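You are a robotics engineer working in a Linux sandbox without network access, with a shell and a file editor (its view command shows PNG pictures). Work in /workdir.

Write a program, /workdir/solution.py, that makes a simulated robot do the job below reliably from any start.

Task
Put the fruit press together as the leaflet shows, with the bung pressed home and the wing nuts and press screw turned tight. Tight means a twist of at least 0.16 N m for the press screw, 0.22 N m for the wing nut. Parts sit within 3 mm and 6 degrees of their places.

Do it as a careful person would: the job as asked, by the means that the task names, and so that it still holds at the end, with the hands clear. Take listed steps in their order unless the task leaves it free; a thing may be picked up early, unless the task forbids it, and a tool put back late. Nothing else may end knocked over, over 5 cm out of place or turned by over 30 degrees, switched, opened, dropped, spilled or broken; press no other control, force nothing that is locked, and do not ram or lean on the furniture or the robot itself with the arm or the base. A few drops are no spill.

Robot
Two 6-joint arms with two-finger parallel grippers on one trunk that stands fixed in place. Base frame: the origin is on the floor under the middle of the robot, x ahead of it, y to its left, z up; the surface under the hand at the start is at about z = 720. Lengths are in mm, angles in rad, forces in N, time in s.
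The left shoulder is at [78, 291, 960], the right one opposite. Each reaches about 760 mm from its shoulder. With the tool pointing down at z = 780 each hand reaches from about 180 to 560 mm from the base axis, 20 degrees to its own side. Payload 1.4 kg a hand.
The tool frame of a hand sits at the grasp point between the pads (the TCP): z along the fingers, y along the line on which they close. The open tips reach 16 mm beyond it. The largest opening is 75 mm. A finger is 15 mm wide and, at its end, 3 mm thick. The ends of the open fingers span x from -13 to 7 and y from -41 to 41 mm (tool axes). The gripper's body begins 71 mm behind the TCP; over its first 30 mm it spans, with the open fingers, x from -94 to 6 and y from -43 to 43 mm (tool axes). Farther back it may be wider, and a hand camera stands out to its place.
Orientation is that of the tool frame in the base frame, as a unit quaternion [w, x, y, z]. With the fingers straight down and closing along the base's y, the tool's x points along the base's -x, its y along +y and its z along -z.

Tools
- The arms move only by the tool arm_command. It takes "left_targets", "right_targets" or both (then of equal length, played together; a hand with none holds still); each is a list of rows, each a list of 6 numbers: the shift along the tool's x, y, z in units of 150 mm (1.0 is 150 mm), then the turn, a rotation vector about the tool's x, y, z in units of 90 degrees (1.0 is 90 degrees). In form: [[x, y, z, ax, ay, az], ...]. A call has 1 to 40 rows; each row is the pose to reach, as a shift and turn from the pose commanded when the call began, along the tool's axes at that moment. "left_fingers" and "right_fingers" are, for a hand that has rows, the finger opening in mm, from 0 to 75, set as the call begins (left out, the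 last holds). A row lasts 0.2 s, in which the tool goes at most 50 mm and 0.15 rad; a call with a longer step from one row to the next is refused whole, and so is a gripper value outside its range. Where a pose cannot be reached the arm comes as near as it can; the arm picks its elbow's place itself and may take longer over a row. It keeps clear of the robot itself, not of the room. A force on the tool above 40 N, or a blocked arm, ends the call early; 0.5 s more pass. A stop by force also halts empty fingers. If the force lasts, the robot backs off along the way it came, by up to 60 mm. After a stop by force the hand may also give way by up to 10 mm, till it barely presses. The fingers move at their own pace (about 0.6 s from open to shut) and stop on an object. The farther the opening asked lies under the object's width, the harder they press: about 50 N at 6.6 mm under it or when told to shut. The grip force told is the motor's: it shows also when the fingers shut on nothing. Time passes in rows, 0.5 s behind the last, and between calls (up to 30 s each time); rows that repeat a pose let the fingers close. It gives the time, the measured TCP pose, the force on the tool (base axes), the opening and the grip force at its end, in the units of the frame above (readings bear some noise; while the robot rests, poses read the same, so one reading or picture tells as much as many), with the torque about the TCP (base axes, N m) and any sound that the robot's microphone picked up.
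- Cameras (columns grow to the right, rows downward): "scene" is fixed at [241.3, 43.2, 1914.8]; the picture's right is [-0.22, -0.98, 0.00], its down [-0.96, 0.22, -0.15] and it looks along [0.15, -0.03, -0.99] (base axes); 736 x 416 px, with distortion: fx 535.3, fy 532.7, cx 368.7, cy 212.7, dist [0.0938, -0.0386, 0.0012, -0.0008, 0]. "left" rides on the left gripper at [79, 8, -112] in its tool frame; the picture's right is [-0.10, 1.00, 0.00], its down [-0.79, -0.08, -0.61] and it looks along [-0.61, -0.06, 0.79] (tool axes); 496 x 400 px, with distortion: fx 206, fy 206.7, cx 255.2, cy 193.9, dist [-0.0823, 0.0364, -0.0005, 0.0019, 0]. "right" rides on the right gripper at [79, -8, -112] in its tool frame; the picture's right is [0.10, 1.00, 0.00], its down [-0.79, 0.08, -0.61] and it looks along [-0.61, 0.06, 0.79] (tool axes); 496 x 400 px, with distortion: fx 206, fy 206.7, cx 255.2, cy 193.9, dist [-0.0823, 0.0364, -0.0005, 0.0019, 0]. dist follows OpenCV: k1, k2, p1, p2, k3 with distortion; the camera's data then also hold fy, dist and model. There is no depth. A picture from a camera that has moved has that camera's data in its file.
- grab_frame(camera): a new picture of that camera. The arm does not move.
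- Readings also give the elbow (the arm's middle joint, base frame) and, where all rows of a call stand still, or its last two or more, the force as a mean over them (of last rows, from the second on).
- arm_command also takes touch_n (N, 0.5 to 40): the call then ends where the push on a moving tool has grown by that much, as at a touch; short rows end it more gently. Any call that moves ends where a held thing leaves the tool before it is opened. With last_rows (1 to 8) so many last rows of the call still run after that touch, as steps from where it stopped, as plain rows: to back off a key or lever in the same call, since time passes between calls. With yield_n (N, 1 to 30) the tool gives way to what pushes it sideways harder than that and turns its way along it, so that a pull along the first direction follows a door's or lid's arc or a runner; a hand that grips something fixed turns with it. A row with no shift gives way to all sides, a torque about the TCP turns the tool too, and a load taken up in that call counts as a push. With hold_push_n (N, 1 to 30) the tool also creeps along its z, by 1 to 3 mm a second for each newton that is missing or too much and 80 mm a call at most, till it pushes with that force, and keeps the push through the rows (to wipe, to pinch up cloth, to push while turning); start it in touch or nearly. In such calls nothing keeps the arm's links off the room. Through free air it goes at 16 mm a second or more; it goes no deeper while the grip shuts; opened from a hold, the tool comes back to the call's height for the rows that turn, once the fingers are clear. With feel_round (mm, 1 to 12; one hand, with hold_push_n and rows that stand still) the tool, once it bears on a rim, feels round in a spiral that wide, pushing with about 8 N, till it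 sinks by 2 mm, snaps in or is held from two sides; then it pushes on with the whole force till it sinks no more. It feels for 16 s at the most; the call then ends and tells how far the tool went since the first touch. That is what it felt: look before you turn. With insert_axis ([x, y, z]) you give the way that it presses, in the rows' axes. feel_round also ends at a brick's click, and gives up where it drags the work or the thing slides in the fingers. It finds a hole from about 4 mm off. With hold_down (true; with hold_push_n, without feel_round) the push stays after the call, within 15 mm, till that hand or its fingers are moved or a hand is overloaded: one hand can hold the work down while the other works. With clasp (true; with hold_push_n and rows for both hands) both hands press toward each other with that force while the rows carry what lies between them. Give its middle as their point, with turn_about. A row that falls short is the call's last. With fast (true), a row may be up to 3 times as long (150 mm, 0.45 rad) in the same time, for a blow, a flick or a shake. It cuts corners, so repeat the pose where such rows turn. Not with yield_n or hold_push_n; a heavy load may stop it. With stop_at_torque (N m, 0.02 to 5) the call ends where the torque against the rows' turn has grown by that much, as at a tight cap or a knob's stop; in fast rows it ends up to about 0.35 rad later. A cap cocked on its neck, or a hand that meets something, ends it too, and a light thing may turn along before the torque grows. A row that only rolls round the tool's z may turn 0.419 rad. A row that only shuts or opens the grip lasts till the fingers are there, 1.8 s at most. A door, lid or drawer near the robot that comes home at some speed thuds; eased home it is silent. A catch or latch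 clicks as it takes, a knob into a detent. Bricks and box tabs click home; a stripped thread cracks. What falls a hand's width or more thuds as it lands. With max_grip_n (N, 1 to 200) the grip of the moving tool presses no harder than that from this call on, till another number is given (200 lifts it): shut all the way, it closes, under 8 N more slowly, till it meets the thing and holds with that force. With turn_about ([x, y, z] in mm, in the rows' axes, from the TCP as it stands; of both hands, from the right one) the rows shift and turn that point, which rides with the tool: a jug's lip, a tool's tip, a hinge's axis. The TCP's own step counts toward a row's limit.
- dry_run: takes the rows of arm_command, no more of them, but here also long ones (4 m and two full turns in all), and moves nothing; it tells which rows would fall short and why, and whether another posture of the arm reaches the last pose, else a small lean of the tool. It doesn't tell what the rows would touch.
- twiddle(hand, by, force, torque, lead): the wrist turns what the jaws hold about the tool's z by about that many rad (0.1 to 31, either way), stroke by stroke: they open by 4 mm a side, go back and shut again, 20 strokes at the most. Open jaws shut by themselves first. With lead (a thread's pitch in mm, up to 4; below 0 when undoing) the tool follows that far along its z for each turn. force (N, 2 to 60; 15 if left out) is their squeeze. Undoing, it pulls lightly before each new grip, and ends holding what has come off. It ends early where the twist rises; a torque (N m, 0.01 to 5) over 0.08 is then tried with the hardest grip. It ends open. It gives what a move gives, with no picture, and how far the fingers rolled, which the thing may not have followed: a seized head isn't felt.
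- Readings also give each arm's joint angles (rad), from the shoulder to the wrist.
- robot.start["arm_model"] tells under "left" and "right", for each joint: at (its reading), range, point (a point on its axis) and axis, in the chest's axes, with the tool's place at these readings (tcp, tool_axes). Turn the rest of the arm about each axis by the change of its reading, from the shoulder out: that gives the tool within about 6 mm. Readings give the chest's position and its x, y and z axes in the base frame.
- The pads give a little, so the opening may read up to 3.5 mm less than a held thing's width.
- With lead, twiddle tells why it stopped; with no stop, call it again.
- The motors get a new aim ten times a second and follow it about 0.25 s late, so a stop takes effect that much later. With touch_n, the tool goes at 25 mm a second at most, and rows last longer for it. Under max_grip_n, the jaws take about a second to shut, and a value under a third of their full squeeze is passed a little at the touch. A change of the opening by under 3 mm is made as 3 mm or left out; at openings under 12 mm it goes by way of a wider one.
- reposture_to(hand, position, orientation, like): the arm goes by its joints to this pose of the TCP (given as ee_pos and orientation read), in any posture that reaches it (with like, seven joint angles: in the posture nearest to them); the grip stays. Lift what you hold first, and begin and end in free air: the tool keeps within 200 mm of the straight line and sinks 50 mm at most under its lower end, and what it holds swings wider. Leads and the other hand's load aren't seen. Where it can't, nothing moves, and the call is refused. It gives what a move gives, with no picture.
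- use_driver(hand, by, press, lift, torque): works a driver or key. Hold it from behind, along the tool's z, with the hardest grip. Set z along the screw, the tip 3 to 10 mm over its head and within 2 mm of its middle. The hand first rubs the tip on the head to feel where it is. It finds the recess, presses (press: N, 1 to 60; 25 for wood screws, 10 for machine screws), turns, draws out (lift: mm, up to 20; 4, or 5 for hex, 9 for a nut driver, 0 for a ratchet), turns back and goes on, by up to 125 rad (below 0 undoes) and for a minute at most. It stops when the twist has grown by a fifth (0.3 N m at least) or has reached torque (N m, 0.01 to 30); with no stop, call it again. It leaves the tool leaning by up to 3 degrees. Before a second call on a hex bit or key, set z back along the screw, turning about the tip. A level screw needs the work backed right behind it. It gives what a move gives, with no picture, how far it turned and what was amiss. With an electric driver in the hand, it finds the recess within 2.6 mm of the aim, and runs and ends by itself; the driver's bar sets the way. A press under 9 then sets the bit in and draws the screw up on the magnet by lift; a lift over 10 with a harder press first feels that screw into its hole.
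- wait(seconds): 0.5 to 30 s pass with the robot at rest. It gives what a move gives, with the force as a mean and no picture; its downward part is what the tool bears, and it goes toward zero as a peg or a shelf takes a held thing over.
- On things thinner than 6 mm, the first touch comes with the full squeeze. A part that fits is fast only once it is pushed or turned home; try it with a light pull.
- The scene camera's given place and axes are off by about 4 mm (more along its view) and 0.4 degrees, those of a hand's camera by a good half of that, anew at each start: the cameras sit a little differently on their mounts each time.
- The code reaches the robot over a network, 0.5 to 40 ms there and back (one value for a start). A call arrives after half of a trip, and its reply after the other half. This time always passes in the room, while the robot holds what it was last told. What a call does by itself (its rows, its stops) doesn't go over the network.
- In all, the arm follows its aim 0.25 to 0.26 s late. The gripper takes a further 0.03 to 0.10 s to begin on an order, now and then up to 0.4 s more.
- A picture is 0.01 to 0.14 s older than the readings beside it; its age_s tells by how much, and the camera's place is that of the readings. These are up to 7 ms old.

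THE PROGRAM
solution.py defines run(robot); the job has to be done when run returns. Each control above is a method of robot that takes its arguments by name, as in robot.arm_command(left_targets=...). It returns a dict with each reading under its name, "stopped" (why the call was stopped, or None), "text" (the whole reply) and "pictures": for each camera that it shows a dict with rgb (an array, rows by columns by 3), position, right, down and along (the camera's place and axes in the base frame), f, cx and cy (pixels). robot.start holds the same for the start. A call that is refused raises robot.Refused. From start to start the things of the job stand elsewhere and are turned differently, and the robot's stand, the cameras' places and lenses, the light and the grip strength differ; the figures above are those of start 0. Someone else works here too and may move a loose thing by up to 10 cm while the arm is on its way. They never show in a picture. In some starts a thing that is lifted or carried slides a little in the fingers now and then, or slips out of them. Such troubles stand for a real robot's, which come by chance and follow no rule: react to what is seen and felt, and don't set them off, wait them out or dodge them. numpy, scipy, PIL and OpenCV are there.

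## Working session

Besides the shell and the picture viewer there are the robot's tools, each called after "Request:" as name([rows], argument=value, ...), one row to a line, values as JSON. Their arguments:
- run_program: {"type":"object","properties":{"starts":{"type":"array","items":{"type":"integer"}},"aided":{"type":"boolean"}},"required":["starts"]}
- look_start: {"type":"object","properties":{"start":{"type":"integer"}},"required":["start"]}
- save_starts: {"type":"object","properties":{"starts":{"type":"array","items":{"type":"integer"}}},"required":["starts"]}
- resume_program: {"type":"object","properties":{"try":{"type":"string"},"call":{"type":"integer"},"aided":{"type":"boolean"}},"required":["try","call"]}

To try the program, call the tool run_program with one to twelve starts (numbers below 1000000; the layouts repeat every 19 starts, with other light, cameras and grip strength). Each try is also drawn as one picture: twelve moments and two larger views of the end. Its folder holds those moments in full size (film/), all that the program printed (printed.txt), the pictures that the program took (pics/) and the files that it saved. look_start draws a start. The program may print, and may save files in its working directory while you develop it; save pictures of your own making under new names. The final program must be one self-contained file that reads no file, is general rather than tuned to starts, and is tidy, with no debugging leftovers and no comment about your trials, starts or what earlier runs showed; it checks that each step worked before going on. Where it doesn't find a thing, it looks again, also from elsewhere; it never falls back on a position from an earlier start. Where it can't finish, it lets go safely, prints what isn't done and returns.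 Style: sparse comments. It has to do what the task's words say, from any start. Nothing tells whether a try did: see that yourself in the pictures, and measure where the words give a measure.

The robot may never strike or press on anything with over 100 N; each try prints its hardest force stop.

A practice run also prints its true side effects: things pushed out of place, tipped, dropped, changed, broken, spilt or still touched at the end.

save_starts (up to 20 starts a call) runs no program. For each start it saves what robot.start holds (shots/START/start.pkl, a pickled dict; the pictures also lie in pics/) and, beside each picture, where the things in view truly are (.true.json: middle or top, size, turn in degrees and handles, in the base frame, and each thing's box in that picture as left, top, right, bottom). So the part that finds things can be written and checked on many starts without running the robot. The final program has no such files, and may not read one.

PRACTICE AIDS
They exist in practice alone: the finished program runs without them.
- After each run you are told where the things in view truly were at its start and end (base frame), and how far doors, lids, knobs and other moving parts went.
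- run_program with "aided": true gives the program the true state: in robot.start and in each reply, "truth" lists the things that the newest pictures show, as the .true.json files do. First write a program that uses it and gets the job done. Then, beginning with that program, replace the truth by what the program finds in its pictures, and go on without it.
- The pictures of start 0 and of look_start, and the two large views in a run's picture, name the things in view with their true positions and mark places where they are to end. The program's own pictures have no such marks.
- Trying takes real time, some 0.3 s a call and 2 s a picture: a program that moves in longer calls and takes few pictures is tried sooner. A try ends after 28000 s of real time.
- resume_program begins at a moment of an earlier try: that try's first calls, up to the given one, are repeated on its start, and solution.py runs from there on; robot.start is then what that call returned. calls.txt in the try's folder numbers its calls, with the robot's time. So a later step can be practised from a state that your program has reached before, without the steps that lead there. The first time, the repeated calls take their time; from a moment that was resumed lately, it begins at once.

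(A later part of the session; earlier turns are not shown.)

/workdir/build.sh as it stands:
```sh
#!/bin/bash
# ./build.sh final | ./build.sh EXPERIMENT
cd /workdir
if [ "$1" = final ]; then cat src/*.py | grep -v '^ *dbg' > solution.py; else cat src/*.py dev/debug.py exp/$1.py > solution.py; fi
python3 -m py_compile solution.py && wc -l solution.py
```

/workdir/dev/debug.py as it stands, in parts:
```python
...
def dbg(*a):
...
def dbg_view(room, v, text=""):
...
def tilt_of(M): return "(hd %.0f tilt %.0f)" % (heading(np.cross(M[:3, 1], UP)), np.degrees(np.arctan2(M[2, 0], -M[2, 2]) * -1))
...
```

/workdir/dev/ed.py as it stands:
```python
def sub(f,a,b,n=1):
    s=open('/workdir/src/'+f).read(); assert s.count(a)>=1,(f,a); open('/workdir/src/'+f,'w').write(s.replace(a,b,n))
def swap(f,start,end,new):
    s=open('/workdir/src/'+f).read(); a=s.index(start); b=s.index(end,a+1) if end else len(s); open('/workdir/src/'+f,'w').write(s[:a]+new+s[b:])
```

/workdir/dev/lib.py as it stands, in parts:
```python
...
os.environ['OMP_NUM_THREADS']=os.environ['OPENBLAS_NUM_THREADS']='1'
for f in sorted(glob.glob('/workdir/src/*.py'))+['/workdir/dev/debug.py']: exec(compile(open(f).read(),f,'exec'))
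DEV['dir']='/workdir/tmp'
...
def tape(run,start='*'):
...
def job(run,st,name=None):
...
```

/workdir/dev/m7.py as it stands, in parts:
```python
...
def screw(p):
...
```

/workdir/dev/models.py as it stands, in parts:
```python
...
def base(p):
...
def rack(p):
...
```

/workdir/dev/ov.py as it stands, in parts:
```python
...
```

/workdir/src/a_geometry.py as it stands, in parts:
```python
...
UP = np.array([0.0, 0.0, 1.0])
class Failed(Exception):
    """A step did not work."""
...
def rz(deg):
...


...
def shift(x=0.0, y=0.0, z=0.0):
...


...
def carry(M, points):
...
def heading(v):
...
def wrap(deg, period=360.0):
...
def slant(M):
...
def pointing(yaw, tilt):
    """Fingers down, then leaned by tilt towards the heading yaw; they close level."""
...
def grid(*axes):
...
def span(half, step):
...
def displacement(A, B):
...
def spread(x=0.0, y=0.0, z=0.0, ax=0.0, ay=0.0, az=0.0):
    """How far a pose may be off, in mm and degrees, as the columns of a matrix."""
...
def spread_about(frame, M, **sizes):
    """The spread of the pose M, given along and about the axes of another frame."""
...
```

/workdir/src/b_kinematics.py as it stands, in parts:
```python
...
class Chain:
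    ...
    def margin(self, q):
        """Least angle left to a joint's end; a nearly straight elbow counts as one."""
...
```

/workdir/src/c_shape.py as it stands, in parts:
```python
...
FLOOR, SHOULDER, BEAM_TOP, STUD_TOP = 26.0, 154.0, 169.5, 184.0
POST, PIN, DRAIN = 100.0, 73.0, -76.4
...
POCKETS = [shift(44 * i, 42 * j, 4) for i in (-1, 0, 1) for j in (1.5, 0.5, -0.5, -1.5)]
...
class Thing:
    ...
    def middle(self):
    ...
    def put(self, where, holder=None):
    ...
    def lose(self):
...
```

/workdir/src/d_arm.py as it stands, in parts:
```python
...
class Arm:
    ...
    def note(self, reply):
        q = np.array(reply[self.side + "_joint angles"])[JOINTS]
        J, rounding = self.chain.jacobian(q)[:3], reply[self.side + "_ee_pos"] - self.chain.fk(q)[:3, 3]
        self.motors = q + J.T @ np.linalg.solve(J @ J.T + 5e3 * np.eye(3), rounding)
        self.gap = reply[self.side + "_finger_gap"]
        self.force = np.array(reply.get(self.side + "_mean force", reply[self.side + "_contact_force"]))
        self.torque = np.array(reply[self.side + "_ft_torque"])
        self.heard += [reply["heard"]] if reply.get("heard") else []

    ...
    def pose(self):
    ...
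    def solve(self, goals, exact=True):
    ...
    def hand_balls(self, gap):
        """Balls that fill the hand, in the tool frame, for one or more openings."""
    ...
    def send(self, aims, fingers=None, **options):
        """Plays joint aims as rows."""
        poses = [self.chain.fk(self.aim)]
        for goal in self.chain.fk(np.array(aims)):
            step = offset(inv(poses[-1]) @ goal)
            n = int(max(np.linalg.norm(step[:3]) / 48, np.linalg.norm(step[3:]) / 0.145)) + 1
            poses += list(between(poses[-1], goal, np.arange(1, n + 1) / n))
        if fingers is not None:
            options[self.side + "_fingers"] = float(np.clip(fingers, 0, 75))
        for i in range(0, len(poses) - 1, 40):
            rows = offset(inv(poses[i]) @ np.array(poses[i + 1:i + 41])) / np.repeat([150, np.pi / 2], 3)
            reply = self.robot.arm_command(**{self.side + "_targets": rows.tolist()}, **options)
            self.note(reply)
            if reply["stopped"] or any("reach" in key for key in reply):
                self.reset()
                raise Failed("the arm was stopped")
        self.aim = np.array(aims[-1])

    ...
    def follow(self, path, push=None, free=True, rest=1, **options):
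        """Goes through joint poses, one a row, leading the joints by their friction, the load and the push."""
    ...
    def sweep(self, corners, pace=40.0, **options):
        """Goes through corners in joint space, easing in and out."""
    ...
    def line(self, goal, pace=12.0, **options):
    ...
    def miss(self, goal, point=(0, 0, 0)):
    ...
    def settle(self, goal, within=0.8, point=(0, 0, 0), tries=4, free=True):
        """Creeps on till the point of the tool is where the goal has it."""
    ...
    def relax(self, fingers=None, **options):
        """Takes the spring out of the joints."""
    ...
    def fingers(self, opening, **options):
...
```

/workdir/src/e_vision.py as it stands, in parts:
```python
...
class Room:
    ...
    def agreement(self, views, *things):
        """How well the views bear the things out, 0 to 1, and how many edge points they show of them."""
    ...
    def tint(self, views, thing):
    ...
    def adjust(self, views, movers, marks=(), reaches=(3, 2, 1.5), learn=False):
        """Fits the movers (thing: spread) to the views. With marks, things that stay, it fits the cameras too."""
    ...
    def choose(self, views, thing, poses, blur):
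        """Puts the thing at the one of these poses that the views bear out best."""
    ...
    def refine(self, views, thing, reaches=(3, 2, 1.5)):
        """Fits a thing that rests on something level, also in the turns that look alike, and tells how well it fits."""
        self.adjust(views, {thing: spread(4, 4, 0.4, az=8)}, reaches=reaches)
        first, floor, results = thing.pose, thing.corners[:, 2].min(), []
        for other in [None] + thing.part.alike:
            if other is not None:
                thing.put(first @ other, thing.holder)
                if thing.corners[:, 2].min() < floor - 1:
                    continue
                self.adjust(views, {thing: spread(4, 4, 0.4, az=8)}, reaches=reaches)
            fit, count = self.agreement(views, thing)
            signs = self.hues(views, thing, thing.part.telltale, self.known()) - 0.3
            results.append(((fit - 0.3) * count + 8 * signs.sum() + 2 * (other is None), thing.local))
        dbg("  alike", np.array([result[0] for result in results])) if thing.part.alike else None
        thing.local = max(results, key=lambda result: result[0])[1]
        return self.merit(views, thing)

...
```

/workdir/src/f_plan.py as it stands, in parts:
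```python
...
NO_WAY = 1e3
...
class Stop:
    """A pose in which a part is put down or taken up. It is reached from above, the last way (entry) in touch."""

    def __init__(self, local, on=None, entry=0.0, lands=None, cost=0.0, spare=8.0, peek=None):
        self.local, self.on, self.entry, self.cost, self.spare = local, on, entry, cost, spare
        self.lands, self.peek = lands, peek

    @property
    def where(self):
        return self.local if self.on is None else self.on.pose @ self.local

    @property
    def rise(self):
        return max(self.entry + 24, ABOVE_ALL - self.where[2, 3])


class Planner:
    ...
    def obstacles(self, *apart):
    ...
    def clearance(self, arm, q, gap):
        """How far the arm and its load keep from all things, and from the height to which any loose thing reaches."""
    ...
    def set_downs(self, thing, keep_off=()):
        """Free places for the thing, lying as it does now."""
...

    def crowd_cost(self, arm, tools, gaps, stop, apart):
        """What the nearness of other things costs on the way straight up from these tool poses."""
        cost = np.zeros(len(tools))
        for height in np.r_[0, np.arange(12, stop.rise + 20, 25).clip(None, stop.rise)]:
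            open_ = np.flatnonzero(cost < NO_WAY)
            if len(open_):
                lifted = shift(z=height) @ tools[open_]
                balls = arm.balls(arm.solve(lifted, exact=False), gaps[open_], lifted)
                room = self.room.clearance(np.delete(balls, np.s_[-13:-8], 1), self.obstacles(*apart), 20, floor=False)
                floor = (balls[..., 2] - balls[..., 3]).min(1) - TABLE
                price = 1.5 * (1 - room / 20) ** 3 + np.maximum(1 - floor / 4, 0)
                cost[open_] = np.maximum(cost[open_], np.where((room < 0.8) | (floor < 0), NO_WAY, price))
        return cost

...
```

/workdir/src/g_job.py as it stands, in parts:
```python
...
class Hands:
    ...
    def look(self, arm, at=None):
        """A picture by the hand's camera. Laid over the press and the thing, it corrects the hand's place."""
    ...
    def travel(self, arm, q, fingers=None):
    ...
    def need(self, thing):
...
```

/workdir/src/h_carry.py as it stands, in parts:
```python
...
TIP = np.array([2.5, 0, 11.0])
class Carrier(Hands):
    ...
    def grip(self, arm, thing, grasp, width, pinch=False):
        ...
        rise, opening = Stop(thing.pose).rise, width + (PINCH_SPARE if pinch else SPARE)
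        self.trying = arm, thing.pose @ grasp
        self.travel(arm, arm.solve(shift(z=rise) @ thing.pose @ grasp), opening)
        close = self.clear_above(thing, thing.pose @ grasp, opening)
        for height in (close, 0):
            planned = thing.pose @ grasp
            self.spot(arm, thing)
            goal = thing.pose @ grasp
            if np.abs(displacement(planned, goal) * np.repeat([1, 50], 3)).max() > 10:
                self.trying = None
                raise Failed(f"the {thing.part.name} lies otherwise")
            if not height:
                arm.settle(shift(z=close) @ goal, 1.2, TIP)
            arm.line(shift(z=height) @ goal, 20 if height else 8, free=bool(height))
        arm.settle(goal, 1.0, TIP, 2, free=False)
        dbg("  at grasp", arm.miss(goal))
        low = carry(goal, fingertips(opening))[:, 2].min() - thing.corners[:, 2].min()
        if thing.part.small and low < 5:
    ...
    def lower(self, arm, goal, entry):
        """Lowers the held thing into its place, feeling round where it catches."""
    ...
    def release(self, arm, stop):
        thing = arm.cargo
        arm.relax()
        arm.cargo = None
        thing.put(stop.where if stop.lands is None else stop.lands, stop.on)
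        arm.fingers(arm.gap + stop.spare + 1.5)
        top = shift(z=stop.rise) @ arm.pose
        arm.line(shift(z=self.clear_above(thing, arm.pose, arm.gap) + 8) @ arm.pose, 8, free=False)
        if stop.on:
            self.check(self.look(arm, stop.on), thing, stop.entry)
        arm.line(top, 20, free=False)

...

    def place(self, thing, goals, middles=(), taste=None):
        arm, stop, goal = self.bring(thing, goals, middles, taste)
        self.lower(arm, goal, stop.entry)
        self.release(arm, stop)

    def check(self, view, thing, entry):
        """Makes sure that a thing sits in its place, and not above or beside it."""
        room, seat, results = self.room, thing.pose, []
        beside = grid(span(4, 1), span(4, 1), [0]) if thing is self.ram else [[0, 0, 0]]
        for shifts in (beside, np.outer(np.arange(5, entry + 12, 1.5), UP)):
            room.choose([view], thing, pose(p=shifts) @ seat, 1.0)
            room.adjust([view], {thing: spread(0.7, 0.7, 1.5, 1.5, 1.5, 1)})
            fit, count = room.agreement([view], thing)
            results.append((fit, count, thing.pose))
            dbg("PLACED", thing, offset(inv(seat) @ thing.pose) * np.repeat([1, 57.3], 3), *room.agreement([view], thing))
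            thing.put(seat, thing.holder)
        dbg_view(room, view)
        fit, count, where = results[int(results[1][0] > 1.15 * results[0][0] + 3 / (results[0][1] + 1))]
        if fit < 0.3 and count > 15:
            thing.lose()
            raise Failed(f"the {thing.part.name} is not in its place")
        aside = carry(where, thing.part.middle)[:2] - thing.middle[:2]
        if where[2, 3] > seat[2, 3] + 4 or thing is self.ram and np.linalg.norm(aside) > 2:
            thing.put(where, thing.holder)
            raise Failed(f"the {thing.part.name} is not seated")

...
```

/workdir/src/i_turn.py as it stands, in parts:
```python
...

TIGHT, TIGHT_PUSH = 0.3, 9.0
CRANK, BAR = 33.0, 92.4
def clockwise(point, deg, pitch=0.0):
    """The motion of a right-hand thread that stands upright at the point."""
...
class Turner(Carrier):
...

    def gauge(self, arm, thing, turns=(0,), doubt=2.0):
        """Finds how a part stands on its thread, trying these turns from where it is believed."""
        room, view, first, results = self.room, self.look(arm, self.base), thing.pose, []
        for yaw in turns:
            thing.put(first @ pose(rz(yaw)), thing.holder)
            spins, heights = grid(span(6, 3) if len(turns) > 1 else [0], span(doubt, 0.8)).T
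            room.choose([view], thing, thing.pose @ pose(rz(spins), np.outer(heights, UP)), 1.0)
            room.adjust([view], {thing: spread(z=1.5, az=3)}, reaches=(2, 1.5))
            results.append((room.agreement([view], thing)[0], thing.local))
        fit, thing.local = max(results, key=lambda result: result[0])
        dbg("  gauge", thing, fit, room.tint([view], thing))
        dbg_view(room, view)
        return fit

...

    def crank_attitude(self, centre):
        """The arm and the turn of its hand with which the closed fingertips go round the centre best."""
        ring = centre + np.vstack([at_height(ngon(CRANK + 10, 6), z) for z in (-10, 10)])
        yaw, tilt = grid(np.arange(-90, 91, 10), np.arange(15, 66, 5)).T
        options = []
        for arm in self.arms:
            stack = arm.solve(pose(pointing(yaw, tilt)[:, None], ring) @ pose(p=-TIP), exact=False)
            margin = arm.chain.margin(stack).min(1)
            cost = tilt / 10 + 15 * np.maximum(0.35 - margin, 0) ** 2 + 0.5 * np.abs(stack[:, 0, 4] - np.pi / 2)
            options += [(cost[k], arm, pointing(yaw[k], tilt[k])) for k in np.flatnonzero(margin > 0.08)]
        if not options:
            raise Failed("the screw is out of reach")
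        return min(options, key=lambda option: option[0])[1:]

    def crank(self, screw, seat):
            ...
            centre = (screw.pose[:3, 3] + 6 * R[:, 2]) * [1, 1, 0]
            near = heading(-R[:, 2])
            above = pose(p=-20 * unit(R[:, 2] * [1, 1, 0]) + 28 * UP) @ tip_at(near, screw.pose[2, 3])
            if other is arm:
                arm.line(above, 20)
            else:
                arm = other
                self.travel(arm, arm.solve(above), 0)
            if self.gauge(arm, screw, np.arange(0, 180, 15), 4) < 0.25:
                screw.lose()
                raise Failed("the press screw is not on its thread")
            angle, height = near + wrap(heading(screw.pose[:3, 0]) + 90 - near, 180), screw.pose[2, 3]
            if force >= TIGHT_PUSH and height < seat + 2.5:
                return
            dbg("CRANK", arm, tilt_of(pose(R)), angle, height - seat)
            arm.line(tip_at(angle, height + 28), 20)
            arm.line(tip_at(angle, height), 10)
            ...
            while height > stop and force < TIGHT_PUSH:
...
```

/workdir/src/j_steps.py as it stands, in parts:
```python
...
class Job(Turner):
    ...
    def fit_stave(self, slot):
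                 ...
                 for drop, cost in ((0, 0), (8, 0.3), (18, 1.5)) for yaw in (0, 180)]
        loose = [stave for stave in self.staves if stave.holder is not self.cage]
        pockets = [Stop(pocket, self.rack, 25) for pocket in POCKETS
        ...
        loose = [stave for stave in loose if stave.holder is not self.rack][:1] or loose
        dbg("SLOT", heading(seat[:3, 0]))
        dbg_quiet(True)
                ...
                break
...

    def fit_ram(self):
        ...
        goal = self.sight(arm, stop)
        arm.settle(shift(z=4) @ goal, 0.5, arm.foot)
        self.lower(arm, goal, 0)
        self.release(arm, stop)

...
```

```bash
cd /workdir && PYTHONPATH=dev python3 - <<'EOF'
from ed import *
swap('i_turn.py','    def gauge(self','    def crank_attitude','''    def gauge(self, arm, thing, sure=False):
        """Finds how a part stands on its thread; unless sure of its turn, it tries all turns."""
        room, view, first, results = self.room, self.look(arm, self.base), thing.pose, []
        for yaw in range(0, 180, 15):
            thing.put(first @ pose(rz(yaw)), thing.holder)
            spins, heights = grid(span(6, 3), span(thing.part.pitch + 1, 0.8)).T
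            room.choose([view], thing, thing.pose @ pose(rz(spins), np.outer(heights, UP)), 1.0)
            room.adjust([view], {thing: spread(z=1.5, az=3)}, reaches=(2, 1.5))
            results.append((room.agreement([view], thing)[0], thing.local))
            if sure and results[0][0] > 0.5:
                break
        fit, thing.local = max(results, key=lambda result: result[0])
        dbg("  gauge", thing, fit, room.tint([view], thing), len(results))
        dbg_view(room, view)
        if fit < 0.25:
            thing.lose()
            raise Failed(f"the {thing.part.name} is not on its thread")

    def stroke_room(self, arm, tools, thing):
        """How far clockwise the arm can turn these tool poses about the thing."""
        paths = clockwise(thing.pose[:3, 3], np.arange(0, 181, 7.5)) @ tools[:, None]
        free = arm.chain.margin(arm.solve(np.array([paths, shift(z=15) @ paths]), exact=False)).min(0) > 0.1
        if free.any():
            hand = arm.hand_balls(60)
            hand = hand[hand[:, 2] < -10]
            balls = np.dstack([carry(paths[free], hand[:, :3]), np.tile(hand[:, 3], (free.sum(), 1))])
            free[free] = self.room.clearance(balls, self.planner.obstacles(thing), 5) > 3
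        return np.cumprod(free, 1)[:, 1:].sum(1) * 7.5

    def purchase(self, thing, twists):
        """Which of these holds on a part on its thread gives the longest stroke: arm, grasp and width."""
        options, tilts = [], np.arange(5, 51, 5.0)
        for arm, (frame, width), flip in itertools.product(self.arms, twists, (0, 180)):
            grasps = frame @ pose(pointing(flip, tilts)) @ pose(p=-TIP)
            angles = self.stroke_room(arm, thing.pose @ grasps, thing)
            far = np.linalg.norm(arm.pose[:3, 3] - thing.middle) > 150
            options += [(min(angle, 150 if len(twists) > 1 else 35) - abs(tilt - 15) / 2 - 20 * far, arm, grasp, width)
                        for angle, tilt, grasp in zip(angles, tilts, grasps) if angle > 10]
        if not options:
            return self.purchase(thing, thing.part.twists) if len(twists) == 1 else None
        return max(options, key=lambda option: option[0])[1:]

    def stroke(self, arm, thing, step, push, running, most):
        """Turns the gripped part step by step, till the twist has grown by most. Tells the twists felt."""
        first, axis, gap, angle, twists = arm.pose, thing.pose[:3, 3], arm.gap, 0.0, [running]
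        reach = max(self.stroke_room(arm, first[None], thing)[0], 15)
        while angle < reach and twists[-1] < running + most:
            end = min(angle + (step if twists[-1] < running + BITE else 5), reach)
            path = clockwise(axis, np.linspace(angle, end, int((end - angle) / 7.6) + 2)[1:], thing.part.pitch) @ first
            arm.follow(arm.solve(path), (TIP, -push * UP), False)
            dbg("  twist", end, arm.torque[2], np.degrees(displacement(arm.pose, path[-1])[5]), arm.gap)
            if abs(arm.gap - gap) > 0.8:
                break
            angle = end
            twists.append(arm.torque[2])
        turned = -heading(arm.pose[:3, :3] @ first[:3, :3].T @ [1, 0, 0]) % 360
        thing.put(clockwise(axis, turned if turned < 270 else 0, thing.part.pitch) @ thing.pose, thing.holder)
        return twists[1:], twists[-1] < running + BITE and angle == reach

    def wind(self, nut, seat):
        """Turns a nut down to the seat's height, by the tips and by the hub in turn, then tight by the tips."""
        history, smooth, left = [], True, nut.pose[2, 3] - seat
        for _ in range(60):
            hold = self.purchase(nut, nut.part.twists[:2 if smooth or left > 2.5 else 1])
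            if hold is None:
                raise Failed("the wing nut is out of reach")
            arm, grasp, width = hold
            above, by_tips = shift(z=12) @ nut.pose @ grasp, width == nut.part.twists[0][1]
            dbg("STROKE", arm, tilt_of(above), width)
            if np.linalg.norm(arm.miss(above)) > 40:
                self.travel(arm, arm.solve(shift(z=8) @ above), 62)
            else:
                back = wrap(heading(above[:3, 1]) - heading(arm.pose[:3, 1]) - 90) + 90
                arm.sweep(arm.solve(clockwise(nut.middle, back * np.linspace(0.9, 0, 10)) @ above), fingers=62)
            self.gauge(arm, nut, smooth)
            if np.linalg.norm(displacement(above, nut.pose @ grasp)[3:]) > 0.15:
                continue
            left, running = nut.pose[2, 3] - seat, np.median(history) if len(history) > 2 else 0.15
            arm.line(nut.pose @ grasp, 8, free=False)
            arm.settle(nut.pose @ grasp, 1.5, TIP, 2, free=False)
            arm.relax(0, max_grip_n=200)
            dbg("  gap", arm.gap, arm.miss(nut.pose @ grasp, TIP))
            twists, step = [], 180 if left > 3 else 30 if left > 1.5 else 12 if smooth else 6
            if abs(arm.gap + 1.1 - width) < 1.3:
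                twists, smooth = self.stroke(arm, nut, step, 3.0 * (left > 6), running, 1.5 * TIGHT if by_tips else BITE)
                arm.relax()
            arm.fingers(62)
            if by_tips and left < 2 and max(twists, default=0) > running + TIGHT:
                return arm.line(shift(z=15) @ arm.pose, 8, free=False)
            history += twists if smooth else []
        raise Failed("the wing nut doesn't get tight")

''')
sub('i_turn.py','TIGHT, TIGHT_PUSH = 0.3, 9.0','BITE, TIGHT, TIGHT_PUSH = 0.1, 0.3, 9.0')
sub('i_turn.py','''            if self.gauge(arm, screw, np.arange(0, 180, 15), 4) < 0.25:
                screw.lose()
                raise Failed("the press screw is not on its thread")
''','''            self.gauge(arm, screw)
''')
# roll of a lying nut
sub('e_vision.py','''        self.adjust(views, {thing: spread(4, 4, 0.4, az=8)}, reaches=reaches)
        first,''','''        freedom = np.c_[spread(4, 4, 0.4, az=8), spread_about(thing.pose, thing.pose, az=5 * thing.part.small)]
        self.adjust(views, {thing: freedom}, reaches=reaches)
        first,''')
sub('e_vision.py','''                self.adjust(views, {thing: spread(4, 4, 0.4, az=8)}, reaches=reaches)
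''','''                self.adjust(views, {thing: freedom}, reaches=reaches)
''')
# re-check of room after looking
sub('f_plan.py','def crowd_cost(self, arm, tools, gaps, stop, apart):','def crowd_cost(self, arm, tools, gaps, stop, apart, least=0.8):')
sub('f_plan.py','np.where((room < 0.8) | (floor < 0), NO_WAY, price)','np.where((room < least) | (floor < 2 * least - 1.6), NO_WAY, price)')
sub('h_carry.py','''            if np.abs(displacement(planned, goal) * np.repeat([1, 50], 3)).max() > 10:
''','''            cramped = self.planner.crowd_cost(arm, goal[None], np.array([opening]), Stop(thing.pose), [thing], -0.7)
            if cramped[0] >= NO_WAY or np.abs(displacement(planned, goal) * np.repeat([1, 40], 3)).max() > 10:
''')
sub('h_carry.py','''        aside = carry(where, thing.part.middle)[:2] - thing.middle[:2]
        if where[2, 3] > seat[2, 3] + 4 or thing is self.ram and np.linalg.norm(aside) > 2:''','''        if where[2, 3] > seat[2, 3] + 4 or thing is self.ram and np.linalg.norm((where - seat)[:2, 3]) > 2:''')
sub('j_steps.py','''        arm.settle(shift(z=4) @ goal, 0.5, arm.foot)
        self.lower(arm, goal, 0)
''','''        arm.settle(shift(z=5) @ goal, 0.6, arm.foot)
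        arm.line(shift(z=1) @ goal, 4, free=False)
        arm.settle(shift(z=1) @ goal, 0.7, arm.foot, free=False)
        dbg("  ram at", arm.miss(goal, arm.foot))
''')
sub('h_carry.py','''                arm.cargo = None
            if arm.cargo:''','''                arm.cargo = None
            if not arm.cargo and arm.gap > 2.5 and arm.squeeze > 5:
                arm.relax(arm.gap + 12)
            if arm.cargo:''')
sub('d_arm.py','''        self.gap = reply[self.side + "_finger_gap"]
''','''        self.gap, self.squeeze = reply[self.side + "_finger_gap"], reply[self.side + "_gripper_force"]
''')
EOF
python3 - <<'EOF'
import sys; sys.path.insert(0,'/workdir/dev')
from lib import *
T=tape(43,6)
print([(r['right_finger_gap'],r['right_gripper_force']) for n,k,r in T[715:760] if n=='arm_command'])
h=job(43,6,'s19'); nut=[n for n in h.nuts if n.holder is h.base][0]
for yaw in range(0,180,20):
    nut.put(h.base.pose@pose(rz(yaw),(0,-POST,BEAM_TOP)),h.base); t0=time.time()
    for k in (2,1):
        a,g,w=h.purchase(nut,nut.part.twists[:k]); print(yaw,a.side,tilt_of(nut.pose@g),w,h.stroke_room(a,(nut.pose@g)[None],nut),end=' | ')
    print('%.2f'%(time.time()-t0))
EOF
```

```text
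[(62.3, 0.0), (62.3, 0.0), (62.3, 0.1), (38.8, 53.9), (38.8, 53.9), (38.8, 54.4), (38.8, 53.6), (38.8, 53.6), (38.8, 54.1), (61.8, 0.1), (61.8, 0.1), (61.8, 0.1), (61.8, 0.1), (61.8, 0.0), (15.7, 53.9), (15.7, 53.8), (15.7, 54.1), (15.7, 54.4), (15.7, 54.2), (15.6, 53.9), (14.6, 53.9), (14.6, 54.0), (62.2, 0.0), (62.2, 0.0), (62.2, 0.0), (37.3, 53.9), (7.2, 54.0), (62.3, 0.1), (62.3, 0.1), (62.3, 0.0), (7.1, 54.4), (61.8, 0.0), (61.8, 0.1), (61.8, 0.0), (61.8, 0.1), (61.8, 0.0), (61.8, 0.1), (15.7, 53.4)]
0 right (hd 90 tilt 20) 40 [135.] | 0 right (hd 90 tilt 20) 40 [135.] | 0.05
20 right (hd 20 tilt 20) 16.8 [67.5] | 20 left (hd -70 tilt 50) 40 [30.] | 0.05
40 right (hd 40 tilt 25) 16.8 [90.] | 40 left (hd -50 tilt 40) 40 [37.5] | 0.05
60 right (hd 60 tilt 30) 16.8 [112.5] | 60 left (hd -30 tilt 35) 40 [45.] | 0.05
80 right (hd 80 tilt 20) 16.8 [127.5] | 80 right (hd -10 tilt 25) 40 [37.5] | 0.05
100 right (hd 100 tilt 25) 16.8 [150.] | 100 right (hd 10 tilt 15) 40 [37.5] | 0.05
120 right (hd 30 tilt 20) 40 [75.] | 120 right (hd 30 tilt 15) 40 [60.] | 0.05
140 right (hd 50 tilt 25) 40 [97.5] | 140 right (hd 50 tilt 15) 40 [82.5] | 0.05
160 right (hd 70 tilt 30) 40 [120.] | 160 right (hd 70 tilt 15) 40 [97.5] | 0.05
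```

```bash
cd /workdir && PYTHONPATH=dev python3 - <<'EOF'
from ed import *
sub('h_carry.py','''    def place(self, thing, goals, middles=(), taste=None):
''','''    def place(self, thing, goals, middles=(), taste=None):
        if any(goal.holds(thing) for goal in goals):
            return
''')
sub('f_plan.py','''    @property
    def rise(self):''','''    def holds(self, thing):
        """Whether the thing is here already."""
        if not thing.found or self.on is None or thing.holder is not self.on:
            return False
        error = (thing.pose - (self.where if self.lands is None else self.lands))[:3, 3]
        return np.linalg.norm(error[:2]) < 2 and error[2] < 3 and slant(thing.pose) < 5

    @property
    def rise(self):''')
swap('j_steps.py','        loose = [stave for stave in self.staves if stave.holder is not self.cage]','        dbg("SLOT"','''        staves = [stave for stave in self.staves if stave.found]
        loose = [stave for stave in staves if stave.holder is not self.cage or np.linalg.norm((stave.pose - seat)[:2, 3]) < 10]
        if not loose:
            self.need(next(stave for stave in self.staves if not stave.found))
        pockets = [Stop(pocket, self.rack, 25) for pocket in POCKETS
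                   if all(np.linalg.norm((self.rack.pose @ pocket - stave.pose)[:3, 3]) > 15 for stave in loose)]
        for stave in sorted(loose, key=lambda stave: (stave.holder is None, stave.holder is not self.cage)):
            if stave.holder is not self.rack:
                turns = self.planner.set_downs(stave) if slant(stave.pose) > 45 else []
                return self.place(stave, goals, pockets + turns, upright_hand)
''')
EOF
./build.sh e1
```

```text
2431 solution.py
```

Request:
run_program(starts=[3,10,11,15])

```text
start 3: the program ran to its end; ended at 1768 s after 1032 calls; force stops 0; side effects: cider nut is still touched; picture: runs/044_start3/film.png
truly, at the start (base frame, mm): strainer disc middle [330.0, 464.0, 730.0], turned 4.0 degrees; basket cage middle [523.0, 385.0, 756.0], turned -17.0 degrees; stave middle [496.0, -82.0, 773.0], turned 0.0 degrees; stave middle [496.0, -124.0, 773.0], turned 0.0 degrees; stave middle [496.0, -166.0, 773.0], turned 0.0 degrees; stave middle [496.0, -208.0, 773.0], turned 0.0 degrees; stave middle [540.0, -82.0, 773.0], turned 0.0 degrees; stave middle [540.0, -124.0, 773.0], turned 0.0 degrees; stave middle [540.0, -166.0, 773.0], turned 0.0 degrees; stave middle [540.0, -208.0, 773.0], turned 0.0 degrees; stave middle [584.0, -82.0, 773.0], turned 0.0 degrees; stave middle [584.0, -124.0, 773.0], turned 0.0 degrees; stave middle [584.0, -166.0, 773.0], turned 0.0 degrees; stave middle [584.0, -208.0, 773.0], turned 0.0 degrees; press ram middle [356.0, 288.0, 764.0], turned -97.0 degrees; cross beam middle [311.0, 62.0, 733.0], turned 83.0 degrees
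truly, at the end (base frame, mm): basket cage middle [495.0, 110.0, 782.0], turned -90.0 degrees; stave middle [535.0, 149.0, 795.0], turned 45.0 degrees; stave middle [481.0, 56.0, 795.0], turned -105.0 degrees; stave middle [549.0, 95.0, 795.0], turned -15.0 degrees; stave middle [441.0, 124.0, 795.0], turned -15.0 degrees; stave middle [549.0, 124.0, 795.0], turned 15.0 degrees; stave middle [441.0, 95.0, 795.0], turned 15.0 degrees; stave middle [510.0, 164.0, 795.0], turned 75.0 degrees; stave middle [481.0, 164.0, 795.0], turned -75.0 degrees; stave middle [456.0, 70.0, 795.0], turned 45.0 degrees; stave middle [510.0, 56.0, 795.0], turned -75.0 degrees; stave middle [535.0, 70.0, 795.0], turned -45.0 degrees; stave middle [456.0, 150.0, 795.0], turned -45.0 degrees; press ram middle [495.0, 111.0, 810.0], turned -95.0 degrees; cross beam middle [496.0, 111.0, 887.0], turned 90.0 degrees; wing nut middle [495.0, 210.0, 908.0], turned 76.0 degrees
the wing nut doesn't go in

start 10: the program ran to its end; ended at 545 s after 248 calls; force stops 0; side effects: none; picture: runs/044_start10/film.png
truly, at the start (base frame, mm): strainer disc middle [389.0, 358.0, 730.0], turned 7.0 degrees; basket cage middle [565.0, 361.0, 756.0], turned 100.0 degrees; stave middle [496.0, -132.0, 773.0], turned 0.0 degrees; stave middle [496.0, -174.0, 773.0], turned 0.0 degrees; stave middle [496.0, -216.0, 773.0], turned 0.0 degrees; stave middle [496.0, -258.0, 773.0], turned 0.0 degrees; stave middle [540.0, -132.0, 773.0], turned 0.0 degrees; stave middle [540.0, -174.0, 773.0], turned 0.0 degrees; stave middle [540.0, -216.0, 773.0], turned 0.0 degrees; stave middle [540.0, -258.0, 773.0], turned 0.0 degrees; stave middle [584.0, -132.0, 773.0], turned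 0.0 degrees; stave middle [584.0, -174.0, 773.0], turned 0.0 degrees; stave middle [584.0, -216.0, 773.0], turned 0.0 degrees; stave middle [584.0, -258.0, 773.0], turned 0.0 degrees; press ram middle [420.0, 169.0, 764.0], turned -62.0 degrees; cross beam middle [302.0, 154.0, 733.0], turned 81.0 degrees
truly, at the end (base frame, mm): strainer disc middle [389.0, 358.0, 730.0], turned 7.0 degrees; basket cage middle [565.0, 361.0, 756.0], turned 100.0 degrees; stave middle [496.0, -132.0, 773.0], turned 0.0 degrees; stave middle [496.0, -174.0, 773.0], turned 0.0 degrees; stave middle [496.0, -216.0, 773.0], turned 0.0 degrees; stave middle [496.0, -258.0, 773.0], turned 0.0 degrees; stave middle [540.0, -132.0, 773.0], turned 0.0 degrees; stave middle [540.0, -174.0, 773.0], turned 0.0 degrees; stave middle [540.0, -216.0, 773.0], turned 0.0 degrees; stave middle [540.0, -258.0, 773.0], turned 0.0 degrees; stave middle [584.0, -132.0, 773.0], turned 0.0 degrees; stave middle [584.0, -174.0, 773.0], turned 0.0 degrees; stave middle [584.0, -216.0, 773.0], turned 0.0 degrees; stave middle [584.0, -258.0, 773.0], turned 0.0 degrees; press ram middle [420.0, 169.0, 764.0], turned -62.0 degrees; cross beam middle [302.0, 154.0, 733.0], turned 81.0 degrees
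no way to take the bung

start 11: the program ran to its end; ended at 667 s after 401 calls; force stops 0; side effects: none; picture: runs/044_start11/film.png
truly, at the start (base frame, mm): strainer disc middle [433.0, 457.0, 730.0], turned 40.0 degrees; basket cage middle [546.0, 291.0, 756.0], turned 176.0 degrees; stave middle [496.0, -82.0, 773.0], turned 0.0 degrees; stave middle [496.0, -124.0, 773.0], turned 0.0 degrees; stave middle [496.0, -166.0, 773.0], turned 0.0 degrees; stave middle [496.0, -208.0, 773.0], turned 0.0 degrees; stave middle [540.0, -82.0, 773.0], turned 0.0 degrees; stave middle [540.0, -124.0, 773.0], turned 0.0 degrees; stave middle [540.0, -166.0, 773.0], turned 0.0 degrees; stave middle [540.0, -208.0, 773.0], turned 0.0 degrees; stave middle [584.0, -82.0, 773.0], turned 0.0 degrees; stave middle [584.0, -124.0, 773.0], turned 0.0 degrees; stave middle [584.0, -166.0, 773.0], turned 0.0 degrees; stave middle [584.0, -208.0, 773.0], turned 0.0 degrees; press ram middle [376.0, 287.0, 764.0], turned -79.0 degrees; cross beam middle [310.0, 69.0, 733.0], turned -82.0 degrees
truly, at the end (base frame, mm): strainer disc middle [495.0, 111.0, 756.0], turned 45.0 degrees; basket cage middle [495.0, 110.0, 782.0], turned 90.0 degrees; stave middle [535.0, 150.0, 795.0], turned 45.0 degrees; stave middle [441.0, 96.0, 795.0], turned 15.0 degrees; stave middle [480.0, 56.0, 795.0], turned -105.0 degrees; stave middle [509.0, 164.0, 795.0], turned 75.0 degrees; stave middle [441.0, 125.0, 795.0], turned -15.0 degrees; stave middle [548.0, 95.0, 795.0], turned -15.0 degrees; stave middle [480.0, 165.0, 795.0], turned -76.0 degrees; stave middle [388.0, -24.0, 725.0], turned -150.0 degrees; stave middle [455.0, 71.0, 795.0], turned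 45.0 degrees; stave middle [549.0, 124.0, 795.0], turned 15.0 degrees; stave middle [584.0, -166.0, 773.0], turned 0.0 degrees; stave middle [584.0, -208.0, 773.0], turned 0.0 degrees; press ram middle [376.0, 287.0, 764.0], turned -79.0 degrees; cross beam middle [310.0, 69.0, 733.0], turned -82.0 degrees
no way to take the stave

start 15: the program ran to its end; ended at 1913 s after 1186 calls; force stops 0; side effects: none; picture: runs/044_start15/film.png
truly, at the start (base frame, mm): strainer disc middle [362.0, 477.0, 730.0], turned -93.0 degrees; basket cage middle [527.0, 370.0, 756.0], turned -107.0 degrees; stave middle [496.0, -82.0, 773.0], turned 0.0 degrees; stave middle [496.0, -124.0, 773.0], turned 0.0 degrees; stave middle [496.0, -166.0, 773.0], turned 0.0 degrees; stave middle [496.0, -208.0, 773.0], turned 0.0 degrees; stave middle [540.0, -82.0, 773.0], turned 0.0 degrees; stave middle [540.0, -124.0, 773.0], turned 0.0 degrees; stave middle [540.0, -166.0, 773.0], turned 0.0 degrees; stave middle [540.0, -208.0, 773.0], turned 0.0 degrees; stave middle [584.0, -82.0, 773.0], turned 0.0 degrees; stave middle [584.0, -124.0, 773.0], turned 0.0 degrees; stave middle [584.0, -166.0, 773.0], turned 0.0 degrees; stave middle [584.0, -208.0, 773.0], turned 0.0 degrees; press ram middle [339.0, 316.0, 764.0], turned -107.0 degrees; cross beam middle [349.0, 46.0, 733.0], turned -83.0 degrees
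truly, at the end (base frame, mm): basket cage middle [495.0, 110.0, 782.0], turned -90.0 degrees; stave middle [535.0, 150.0, 795.0], turned 45.0 degrees; stave middle [441.0, 96.0, 795.0], turned 15.0 degrees; stave middle [441.0, 125.0, 795.0], turned -15.0 degrees; stave middle [480.0, 56.0, 795.0], turned -105.0 degrees; stave middle [510.0, 164.0, 795.0], turned 75.0 degrees; stave middle [481.0, 164.0, 795.0], turned -75.0 degrees; stave middle [509.0, 56.0, 795.0], turned -75.0 degrees; stave middle [455.0, 71.0, 795.0], turned 45.0 degrees; stave middle [549.0, 125.0, 795.0], turned 15.0 degrees; stave middle [535.0, 71.0, 795.0], turned -46.0 degrees; stave middle [456.0, 150.0, 795.0], turned -45.0 degrees; press ram middle [496.0, 111.0, 810.0], turned -110.0 degrees; cross beam middle [495.0, 110.0, 887.0], turned -91.0 degrees; wing nut middle [495.0, 10.0, 900.0], turned -64.0 degrees; wing nut middle [495.0, 210.0, 900.0], turned 112.0 degrees
done
```

```bash
cd /workdir; cat > dev/brief.sh <<'EOF'
#!/bin/bash
# brief.sh RUN START [from to]
awk -v a=${3:-0} -v b=${4:-99999} '$2>=a && $2<=b' /workdir/runs/$(printf %03d $1)_start$2/log.txt | grep 'plan\|FAILED\|SAVE\|STOPPED\|SOUND\|MAKE\|FIND ' | sed 's/carries/c/; s/tilts//; s/width.*//; s/stopped in row//' | cut -c1-110
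EOF
cat > dev/part.sh <<'EOF'
#!/bin/bash
awk -v a=${3:-0} -v b=${4:-99999} '$2>=a && $2<=b' /workdir/runs/$(printf %03d $1)_start$2/log.txt | grep -v 'weigh\|alike\|camera' | sed 's/  */ /g' | cut -c1-${W:-130}
EOF
chmod +x dev/*.sh; dev/brief.sh 44 15 | grep -v 'plan\|SAVE'; echo; dev/brief.sh 44 3 | grep -v 'plan stave\|SAVE.*staves' | tail -32; echo; dev/brief.sh 44 10 | head -40;  echo; dev/brief.sh 44 11 | tail -22
```

```text
80/19 152 SOUND [('heard', 'snap')]
429/88 705 FAILED the stave doesn't go in
488/100 793 FAILED the stave went astray

727/150 1240 plan wing nut 3.81 c 1 right  (hd 64 tilt 55) (hd 45 tilt 55) 
732/152 1253 FAILED the wing nut is not where it was
737/154 1266 FIND wing nut[397.2 -17.8 720.0 yaw 105.0 slant 0.0]
737/154 1266 FIND wing nut[?]
741/156 1278 FIND wing nut[407.1 -45.3 720.0 yaw 105.7 slant 0.0]
741/156 1278 plan wing nut 2.21 c 1 left  (hd 15 tilt 30) (hd -75 tilt 30) 
741/156 1278 plan wing nut 2.21 c 1 left  (hd 15 tilt 30) (hd -75 tilt 30) 
741/156 1278 MAKE WAY wing nut[407.1 -45.3 720.0 yaw 105.7 slant 0.0]
741/156 1278 plan wing nut 2.14 c 1 right  (hd 120 tilt 25) (hd 14 tilt 25) 
743/157 1283 FAILED the wing nut lies otherwise
743/157 1283 plan wing nut 2.21 c 1 left  (hd 15 tilt 30) (hd -75 tilt 30) 
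743/157 1283 plan wing nut 2.21 c 1 left  (hd 15 tilt 30) (hd -75 tilt 30) 
743/157 1283 MAKE WAY wing nut[407.1 -46.1 720.0 yaw 90.7 slant 0.0]
743/157 1283 plan wing nut 3.87 c 1 left  (hd -14 tilt 25) (hd -60 tilt 25) 
757/159 1309 FAILED the wing nut was missed
758/159 1312 plan wing nut 2.21 c 1 left  (hd 15 tilt 30) (hd -75 tilt 30) 
758/159 1312 plan wing nut 2.21 c 1 left  (hd 15 tilt 30) (hd -75 tilt 30) 
758/159 1312 MAKE WAY wing nut[406.4 -46.5 720.1 yaw 91.0 slant 0.0]
758/159 1312 plan wing nut 4.02 c 1 right  (hd -14 tilt 20) (hd -60 tilt 20) 
761/160 1322 FAILED the wing nut is not where it was
764/162 1326 FIND wing nut[390.3 -44.6 720.0 yaw -13.8 slant 0.0]
766/163 1328 FIND wing nut[357.5 -21.5 720.0 yaw 92.5 slant 0.0]
766/163 1328 plan wing nut 2.53 c 1 left  (hd -104 tilt 10) (hd -15 tilt 10) 
766/163 1328 plan wing nut 2.53 c 1 left  (hd -104 tilt 10) (hd -15 tilt 10) 
766/163 1328 MAKE WAY wing nut[357.5 -21.5 720.0 yaw 92.5 slant 0.0]
766/163 1328 plan wing nut 2.56 c 1 left  (hd 3 tilt 20) (hd -45 tilt 20) 
785/166 1364 FAILED the wing nut went astray
786/166 1367 plan wing nut 2.50 c 1 left  (hd -104 tilt 10) (hd -15 tilt 10) 
961/178 1625 FAILED the wing nut is not on its thread
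965/180 1632 FIND wing nut[388.2 -45.3 720.0 yaw 18.6 slant 0.0]
965/180 1632 plan wing nut 2.21 c 1 left  (hd -71 tilt 30) (hd -75 tilt 30) 
1032/189 1768 FAILED the wing nut doesn't go in

25/11 38 plan bung 4.02 c 1 right  (hd 137 tilt -30) (hd -2 tilt 60) 
61/16 128 SOUND [('heard', 'snap')]
66/17 133 FAILED the bung is not in its place
68/18 135 FIND bung[?]
72/20 147 FIND bung[?]
75/22 150 FIND bung[?]
77/23 153 FIND bung[?]
79/24 156 FIND bung[?]
81/25 161 FIND bung[?]
87/27 179 FIND bung[?]
89/28 183 FIND bung[?]
91/29 188 FIND bung[?]
93/30 192 FIND bung[?]
96/31 198 FIND bung[?]
98/32 202 FIND bung[?]
101/33 210 FIND bung[?]
103/34 214 FIND bung[?]
105/35 217 FIND bung[?]
108/36 224 FIND bung[?]
113/38 237 FIND bung[?]
115/39 242 FIND bung[?]
117/40 248 FIND bung[?]
117/40 248 FAILED the bung was not found
118/41 248 FIND bung[?]
119/42 248 FIND bung[?]
120/43 248 FIND bung[?]
124/45 259 FIND bung[?]
126/46 265 FIND bung[?]
128/47 269 FIND bung[?]
134/49 287 FIND bung[?]
136/50 291 FIND bung[?]
138/51 295 FIND bung[?]
141/52 302 FIND bung[?]
143/53 306 FIND bung[?]
146/54 314 FIND bung[?]
148/55 317 FIND bung[?]
150/56 321 FIND bung[?]
153/57 330 FIND bung[?]
156/58 338 FIND bung[?]
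158/59 342 FIND bung[?]

281/61 491 plan stave 3.78 c 1 right  (hd 90 tilt 55) (hd 75 tilt 55) 
308/66 531 SAVE 9 staves
308/66 531 plan stave 3.72 c 1 right  (hd 90 tilt 45) (hd 75 tilt 45) 
329/71 562 SAVE 10 staves
329/71 562 plan stave 4.51 c 1 right  (hd 90 tilt 55) (hd 15 tilt 55) 
359/76 606 SAVE 11 staves
359/76 606 plan stave 5.22 c 2 right  (hd -0 tilt 25) (hd -0 tilt 25) 
384/81 642 plan stave 3.22 c 1 right  (hd 90 tilt 40) (hd 15 tilt 40) 
393/83 659 STOPPED  13 (right hand): the held thing left the tool; the commanded pose is now the measured one 
393/83 659 SOUND [('heard', 'thud')]
394/83 660 FAILED the arm was stopped
395/84 660 FIND stave[?]
396/85 660 FIND stave[?]
397/86 660 FIND stave[?]
401/88 667 FIND stave[349.6 -51.7 725.0 yaw 29.8 slant 90.0]
401/88 667 FAILED no way to take the stave
401/88 667 FAILED no way to take the stave
401/88 667 FAILED no way to take the stave
401/88 667 FAILED no way to take the stave
401/88 667 FAILED no way to take the stave
401/88 667 FAILED no way to take the stave
401/88 667 FAILED no way to take the stave
```

```bash
cd /workdir && dev/part.sh 44 10 100 150 | head -30; dev/part.sh 44 3 1020 1280 | grep -v 'try\|lower\|settled\|at grasp' | head -70; C=100,100,400,340 python3 dev/ov.py 44 10 3 1.6 16 17 18
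```

```text
50/16 102 down [0.12 2.02 1.25]
51/16 110 felt [-1.89 0.71 0.71]
52/16 114 pushed [-1.33 1.89 3.5 ]
54/16 116 play [ 0.11 0.62 -0.5 ]
56/16 122 home [-1.68 2.45 3.98]
57/16 123 press 5.00 [-0.55 1.58 -2.38] [-1.4 -2.99 6.72]
58/16 124 press 8.00 [-0.27 1.63 -1.83] [-1.02 -2.36 9.02]
59/16 125 press 11.00 [0.6 1.55 0.09] [-1.76 -1.87 12.03]
60/16 126 press 14.00 [1.56 2.48 2.17] [-2.61 -2.44 14.69]
61/16 128 SOUND [('heard', 'snap')]
61/16 128 press 17.00 [2.65 2.32 5.22] [ 0.71 0.2 15.61]
66/17 133 PLACED bung[416.0 61.7 738.5 yaw -2.1 slant 0.5] [-0. -0.04 -0.32 0.43 -0.27 0. ] 0.13 30
66/17 133 PLACED bung[416.0 61.1 743.2 yaw -2.1 slant 1.3] [ 0.03 -0.59 4.39 1.26 -0.32 0. ] 0.21 33
66/17 133 FAILED the bung is not in its place
68/18 135 try bung[443.9 59.7 755.0 yaw 90.7 slant 90.0] 0.21
68/18 135 try bung[554.7 153.2 754.9 yaw -134.8 slant 90.0] 0.20
68/18 135 FIND bung[?]
69/19 135 FIND? bung[417.5 60.3 739.6 yaw -2.1 slant 0.0]
72/20 147 FIND bung[?]
73/21 147 try bung[693.6 -446.6 729.0 yaw -104.2 slant 90.0] 0.32
73/21 147 try bung[791.9 412.6 729.0 yaw 89.5 slant 90.0] 0.18
73/21 147 try bung[237.1 3.2 729.0 yaw -178.6 slant 90.0] 0.51
73/21 147 FIND? bung[237.1 3.2 729.0 yaw -178.6 slant 90.0]
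75/22 150 try bung[235.7 3.6 729.0 yaw 179.5 slant 90.0] 0.11
75/22 150 try bung[266.7 -36.2 729.0 yaw 172.3 slant 90.0] 0.28
75/22 150 FIND bung[?]
595/121 1022 spot press ram[356.3 290.3 720.0 yaw -2.2 slant 0.0] 0.84 74 0.53
597/122 1025 spot press ram[355.8 290.4 720.0 yaw -2.2 slant 0.0] 0.73 96 0.65
602/122 1032 gap 29.00 29.60 [-0.31 -0.07 -0.93]
605/123 1038 in hand [ 0.64 0.67 -0.12 0.2 -0.64 -0.13] 0.77 0.77 84
607/124 1040 in hand [ 0.12 0.21 -0.31 0.09 -0.08 -0.05] 0.68 0.68 84
607/124 1040 off [ 2.67 -0.14 5.01]
615/125 1051 in hand [ 0.84 0.21 -0.58 0.04 -0.06 -0.04] 0.61 0.61 37
621/125 1058 ram at [-0.59 -0.93 -2.18]
625/126 1062 PLACED press ram[495.1 114.4 766.6 yaw 0.0 slant 0.3] [-0.14 1.84 0.24 -0.27 0.01 0. ] 0.73 54
625/126 1062 PLACED press ram[495.3 112.5 851.6 yaw 0.0 slant 1.0] [ 0. -0.1 85.25 0.89 0.44 -0. ] 0.17 77
626/126 1064 SAVE 15 press ram
626/126 1064 plan wing nut 7.31 carries 2 left tilts (hd -69 tilt 45) (hd 60 tilt 45) width 40.00 to [394.8 320.9 728.4 yaw 150.0 
628/127 1067 spot wing nut[408.8 203.4 728.6 yaw 20.0 slant 90.0] 0.63 64 0.58
630/128 1070 spot wing nut[408.1 204.8 729.0 yaw 20.2 slant 90.0] 0.69 77 0.24
633/128 1074 on table [ 1.85 -0.38 3.45] 1.63
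635/128 1076 gap 38.80 40.00 [0.45 0.9 2.75]
638/129 1084 in hand [ 0.98 -0.12 0.58 -0.26 -1.12 0.01] 0.80 0.79 67
644/129 1095 plan wing nut 3.02 carries 1 left tilts (hd 60 tilt -15) (hd -45 tilt 55) width 40.00 to [400.0 310.0 722.9 yaw 45.0 
646/130 1098 spot wing nut[392.5 322.5 728.4 yaw 152.0 slant 90.0] 0.77 78 0.77
646/130 1098 FAILED the wing nut lies otherwise
646/130 1098 plan wing nut 3.92 carries 1 left tilts (hd 62 tilt -20) (hd -31 tilt 51) width 39.60 to [400.0 310.0 722.9 yaw 45.0 
648/131 1100 spot wing nut[392.1 322.6 728.3 yaw 150.2 slant 90.0] 0.76 80 0.71
650/132 1103 spot wing nut[392.2 322.7 728.3 yaw 150.8 slant 90.0] 0.75 78 0.65
653/132 1107 on table [-0.65 -0.08 0.99] 2.28
655/132 1109 gap 37.80 39.60 [0.17 0.8 0.1 ]
658/133 1116 in hand [-0.07 0.33 -0.07 0.29 -0.51 -0.5 ] 0.54 0.56 62
660/133 1121 STOPPED stopped in row 5 (left hand): the held thing left the tool; the commanded pose is now the measured one []
661/133 1122 FAILED the arm was stopped
662/133 1124 plan wing nut 2.25 carries 1 left tilts (hd -32 tilt 51) (hd -76 tilt 50) width 4.80 to [400.0 -30.0 722.9 yaw 0.0 sl
664/134 1128 in hand [ 6.76 0.71 5.89 -0.07 -2.8 -0.14] 0.06 0.26 80
670/134 1138 SAVE 16 cross beam
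670/134 1138 plan wing nut 4.69 carries 1 right tilts (hd 52 tilt 25) (hd -90 tilt -35) width 40.00 to [400.0 -330.0 724.2 yaw 180
673/135 1148 spot wing nut[405.5 -108.5 728.5 yaw -36.5 slant 90.0] 0.73 85 0.69
675/136 1150 spot wing nut[404.8 -108.8 728.6 yaw -36.0 slant 90.0] 0.77 83 0.37
683/136 1160 on table [0.76 1.55 2.79] 1.98
685/136 1162 gap 38.80 40.00 [-2.12 3.3 2.15]
686/136 1165 STOPPED stopped in row 10 (right hand): the held thing left the tool; the commanded pose is now the measured one []
687/136 1166 FAILED the arm was stopped
688/137 1166 FIND? wing nut[390.1 -32.8 735.5 yaw 103.2 slant 0.0]
690/138 1172 FIND wing nut[405.9 -44.9 735.5 yaw 89.3 slant 0.0]
690/138 1172 SAVE 17 cross beam
690/138 1172 plan cross beam 2.50 carries 1 left tilts (hd -97 tilt 40) (hd -90 tilt 40) width 32 to [495.3 112.6 874.4 yaw 90.0 s
693/139 1182 spot cross beam[311.5 64.0 720.0 yaw 83.2 slant 0.0] 0.92 91 0.55
695/140 1185 spot cross beam[310.8 65.0 720.0 yaw 83.1 slant 0.0] 0.85 93 0.47
695/140 1185 absent wing nut[405.9 -44.9 735.5 yaw 89.3 slant 0.0]
695/140 1185 FAILED the wing nut is not where it was
697/141 1187 FIND? wing nut[393.7 -15.3 720.0 yaw 88.6 slant 0.0]
700/142 1197 FIND wing nut[?]
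701/143 1197 FIND? wing nut[407.0 -45.3 735.5 yaw 90.2 slant 0.0]
703/144 1201 FIND wing nut[407.7 -49.9 735.5 yaw 89.5 slant 0.0]
703/144 1201 plan cross beam 2.53 carries 1 right tilts (hd 83 tilt 50) (hd 90 tilt 50) width 32 to [495.3 112.6 874.4 yaw 90.0 sl
705/145 1204 spot cross beam[311.0 64.0 720.1 yaw 83.2 slant 0.0] 0.88 72 0.44
707/146 1206 spot cross beam[311.0 64.4 720.1 yaw 82.9 slant 0.0] 0.81 99 0.45
710/146 1211 gap 31.80 32 [ 0.62 -0.55 -0.58]
713/147 1216 in hand [-0.17 0.47 0.17 -0.34 0.02 0.22] 0.56 0.56 68
716/148 1220 in hand [ 0.12 -0.32 0.32 0.23 0.12 -0.17] 0.50 0.60 68
716/148 1220 off [-0.25 0.87 3.24]
723/149 1228 PLACED cross beam[495.5 112.6 874.5 yaw 89.8 slant 0.3] [ 0.07 -0.25 0.12 -0.08 -0.26 -0.22] 0.79 88
723/149 1228 PLACED cross beam[495.0 112.7 880.9 yaw 90.1 slant 0.6] [ 0.08 0.25 6.49 0.27 -0.58 0.06] 0.35 88
724/149 1230 SAVE 18 cross beam
724/149 1230 plan wing nut 2.31 carries 1 left tilts (hd -90 tilt 15) (hd -45 tilt 15) width 40.00 to [495.2 212.6 897.4 yaw 45.0 
727/150 1240 spot wing nut[402.6 -35.2 720.0 yaw -26.4 slant 0.0] 0.26 82 0.34
727/150 1240 FAILED the wing nut lies otherwise
727/150 1240 plan wing nut 3.81 carries 1 right tilts (hd 64 tilt 55) (hd 45 tilt 55) width 40.00 to [495.2 212.6 897.4 yaw -45.0 
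730/151 1250 spot wing nut[402.6 -35.2 720.0 yaw -26.4 slant 0.0] 0.00 0 0.00
732/152 1253 spot wing nut[402.9 -36.2 720.0 yaw -21.7 slant 0.0] 0.21 64 0.19
732/152 1253 absent wing nut[407.7 -49.9 735.5 yaw 89.5 slant 0.0]
732/152 1253 FAILED the wing nut is not where it was
734/153 1256 FIND? wing nut[394.0 -18.9 720.0 yaw 105.1 slant 0.0]
737/154 1266 FIND wing nut[397.2 -17.8 720.0 yaw 105.0 slant 0.0]
```

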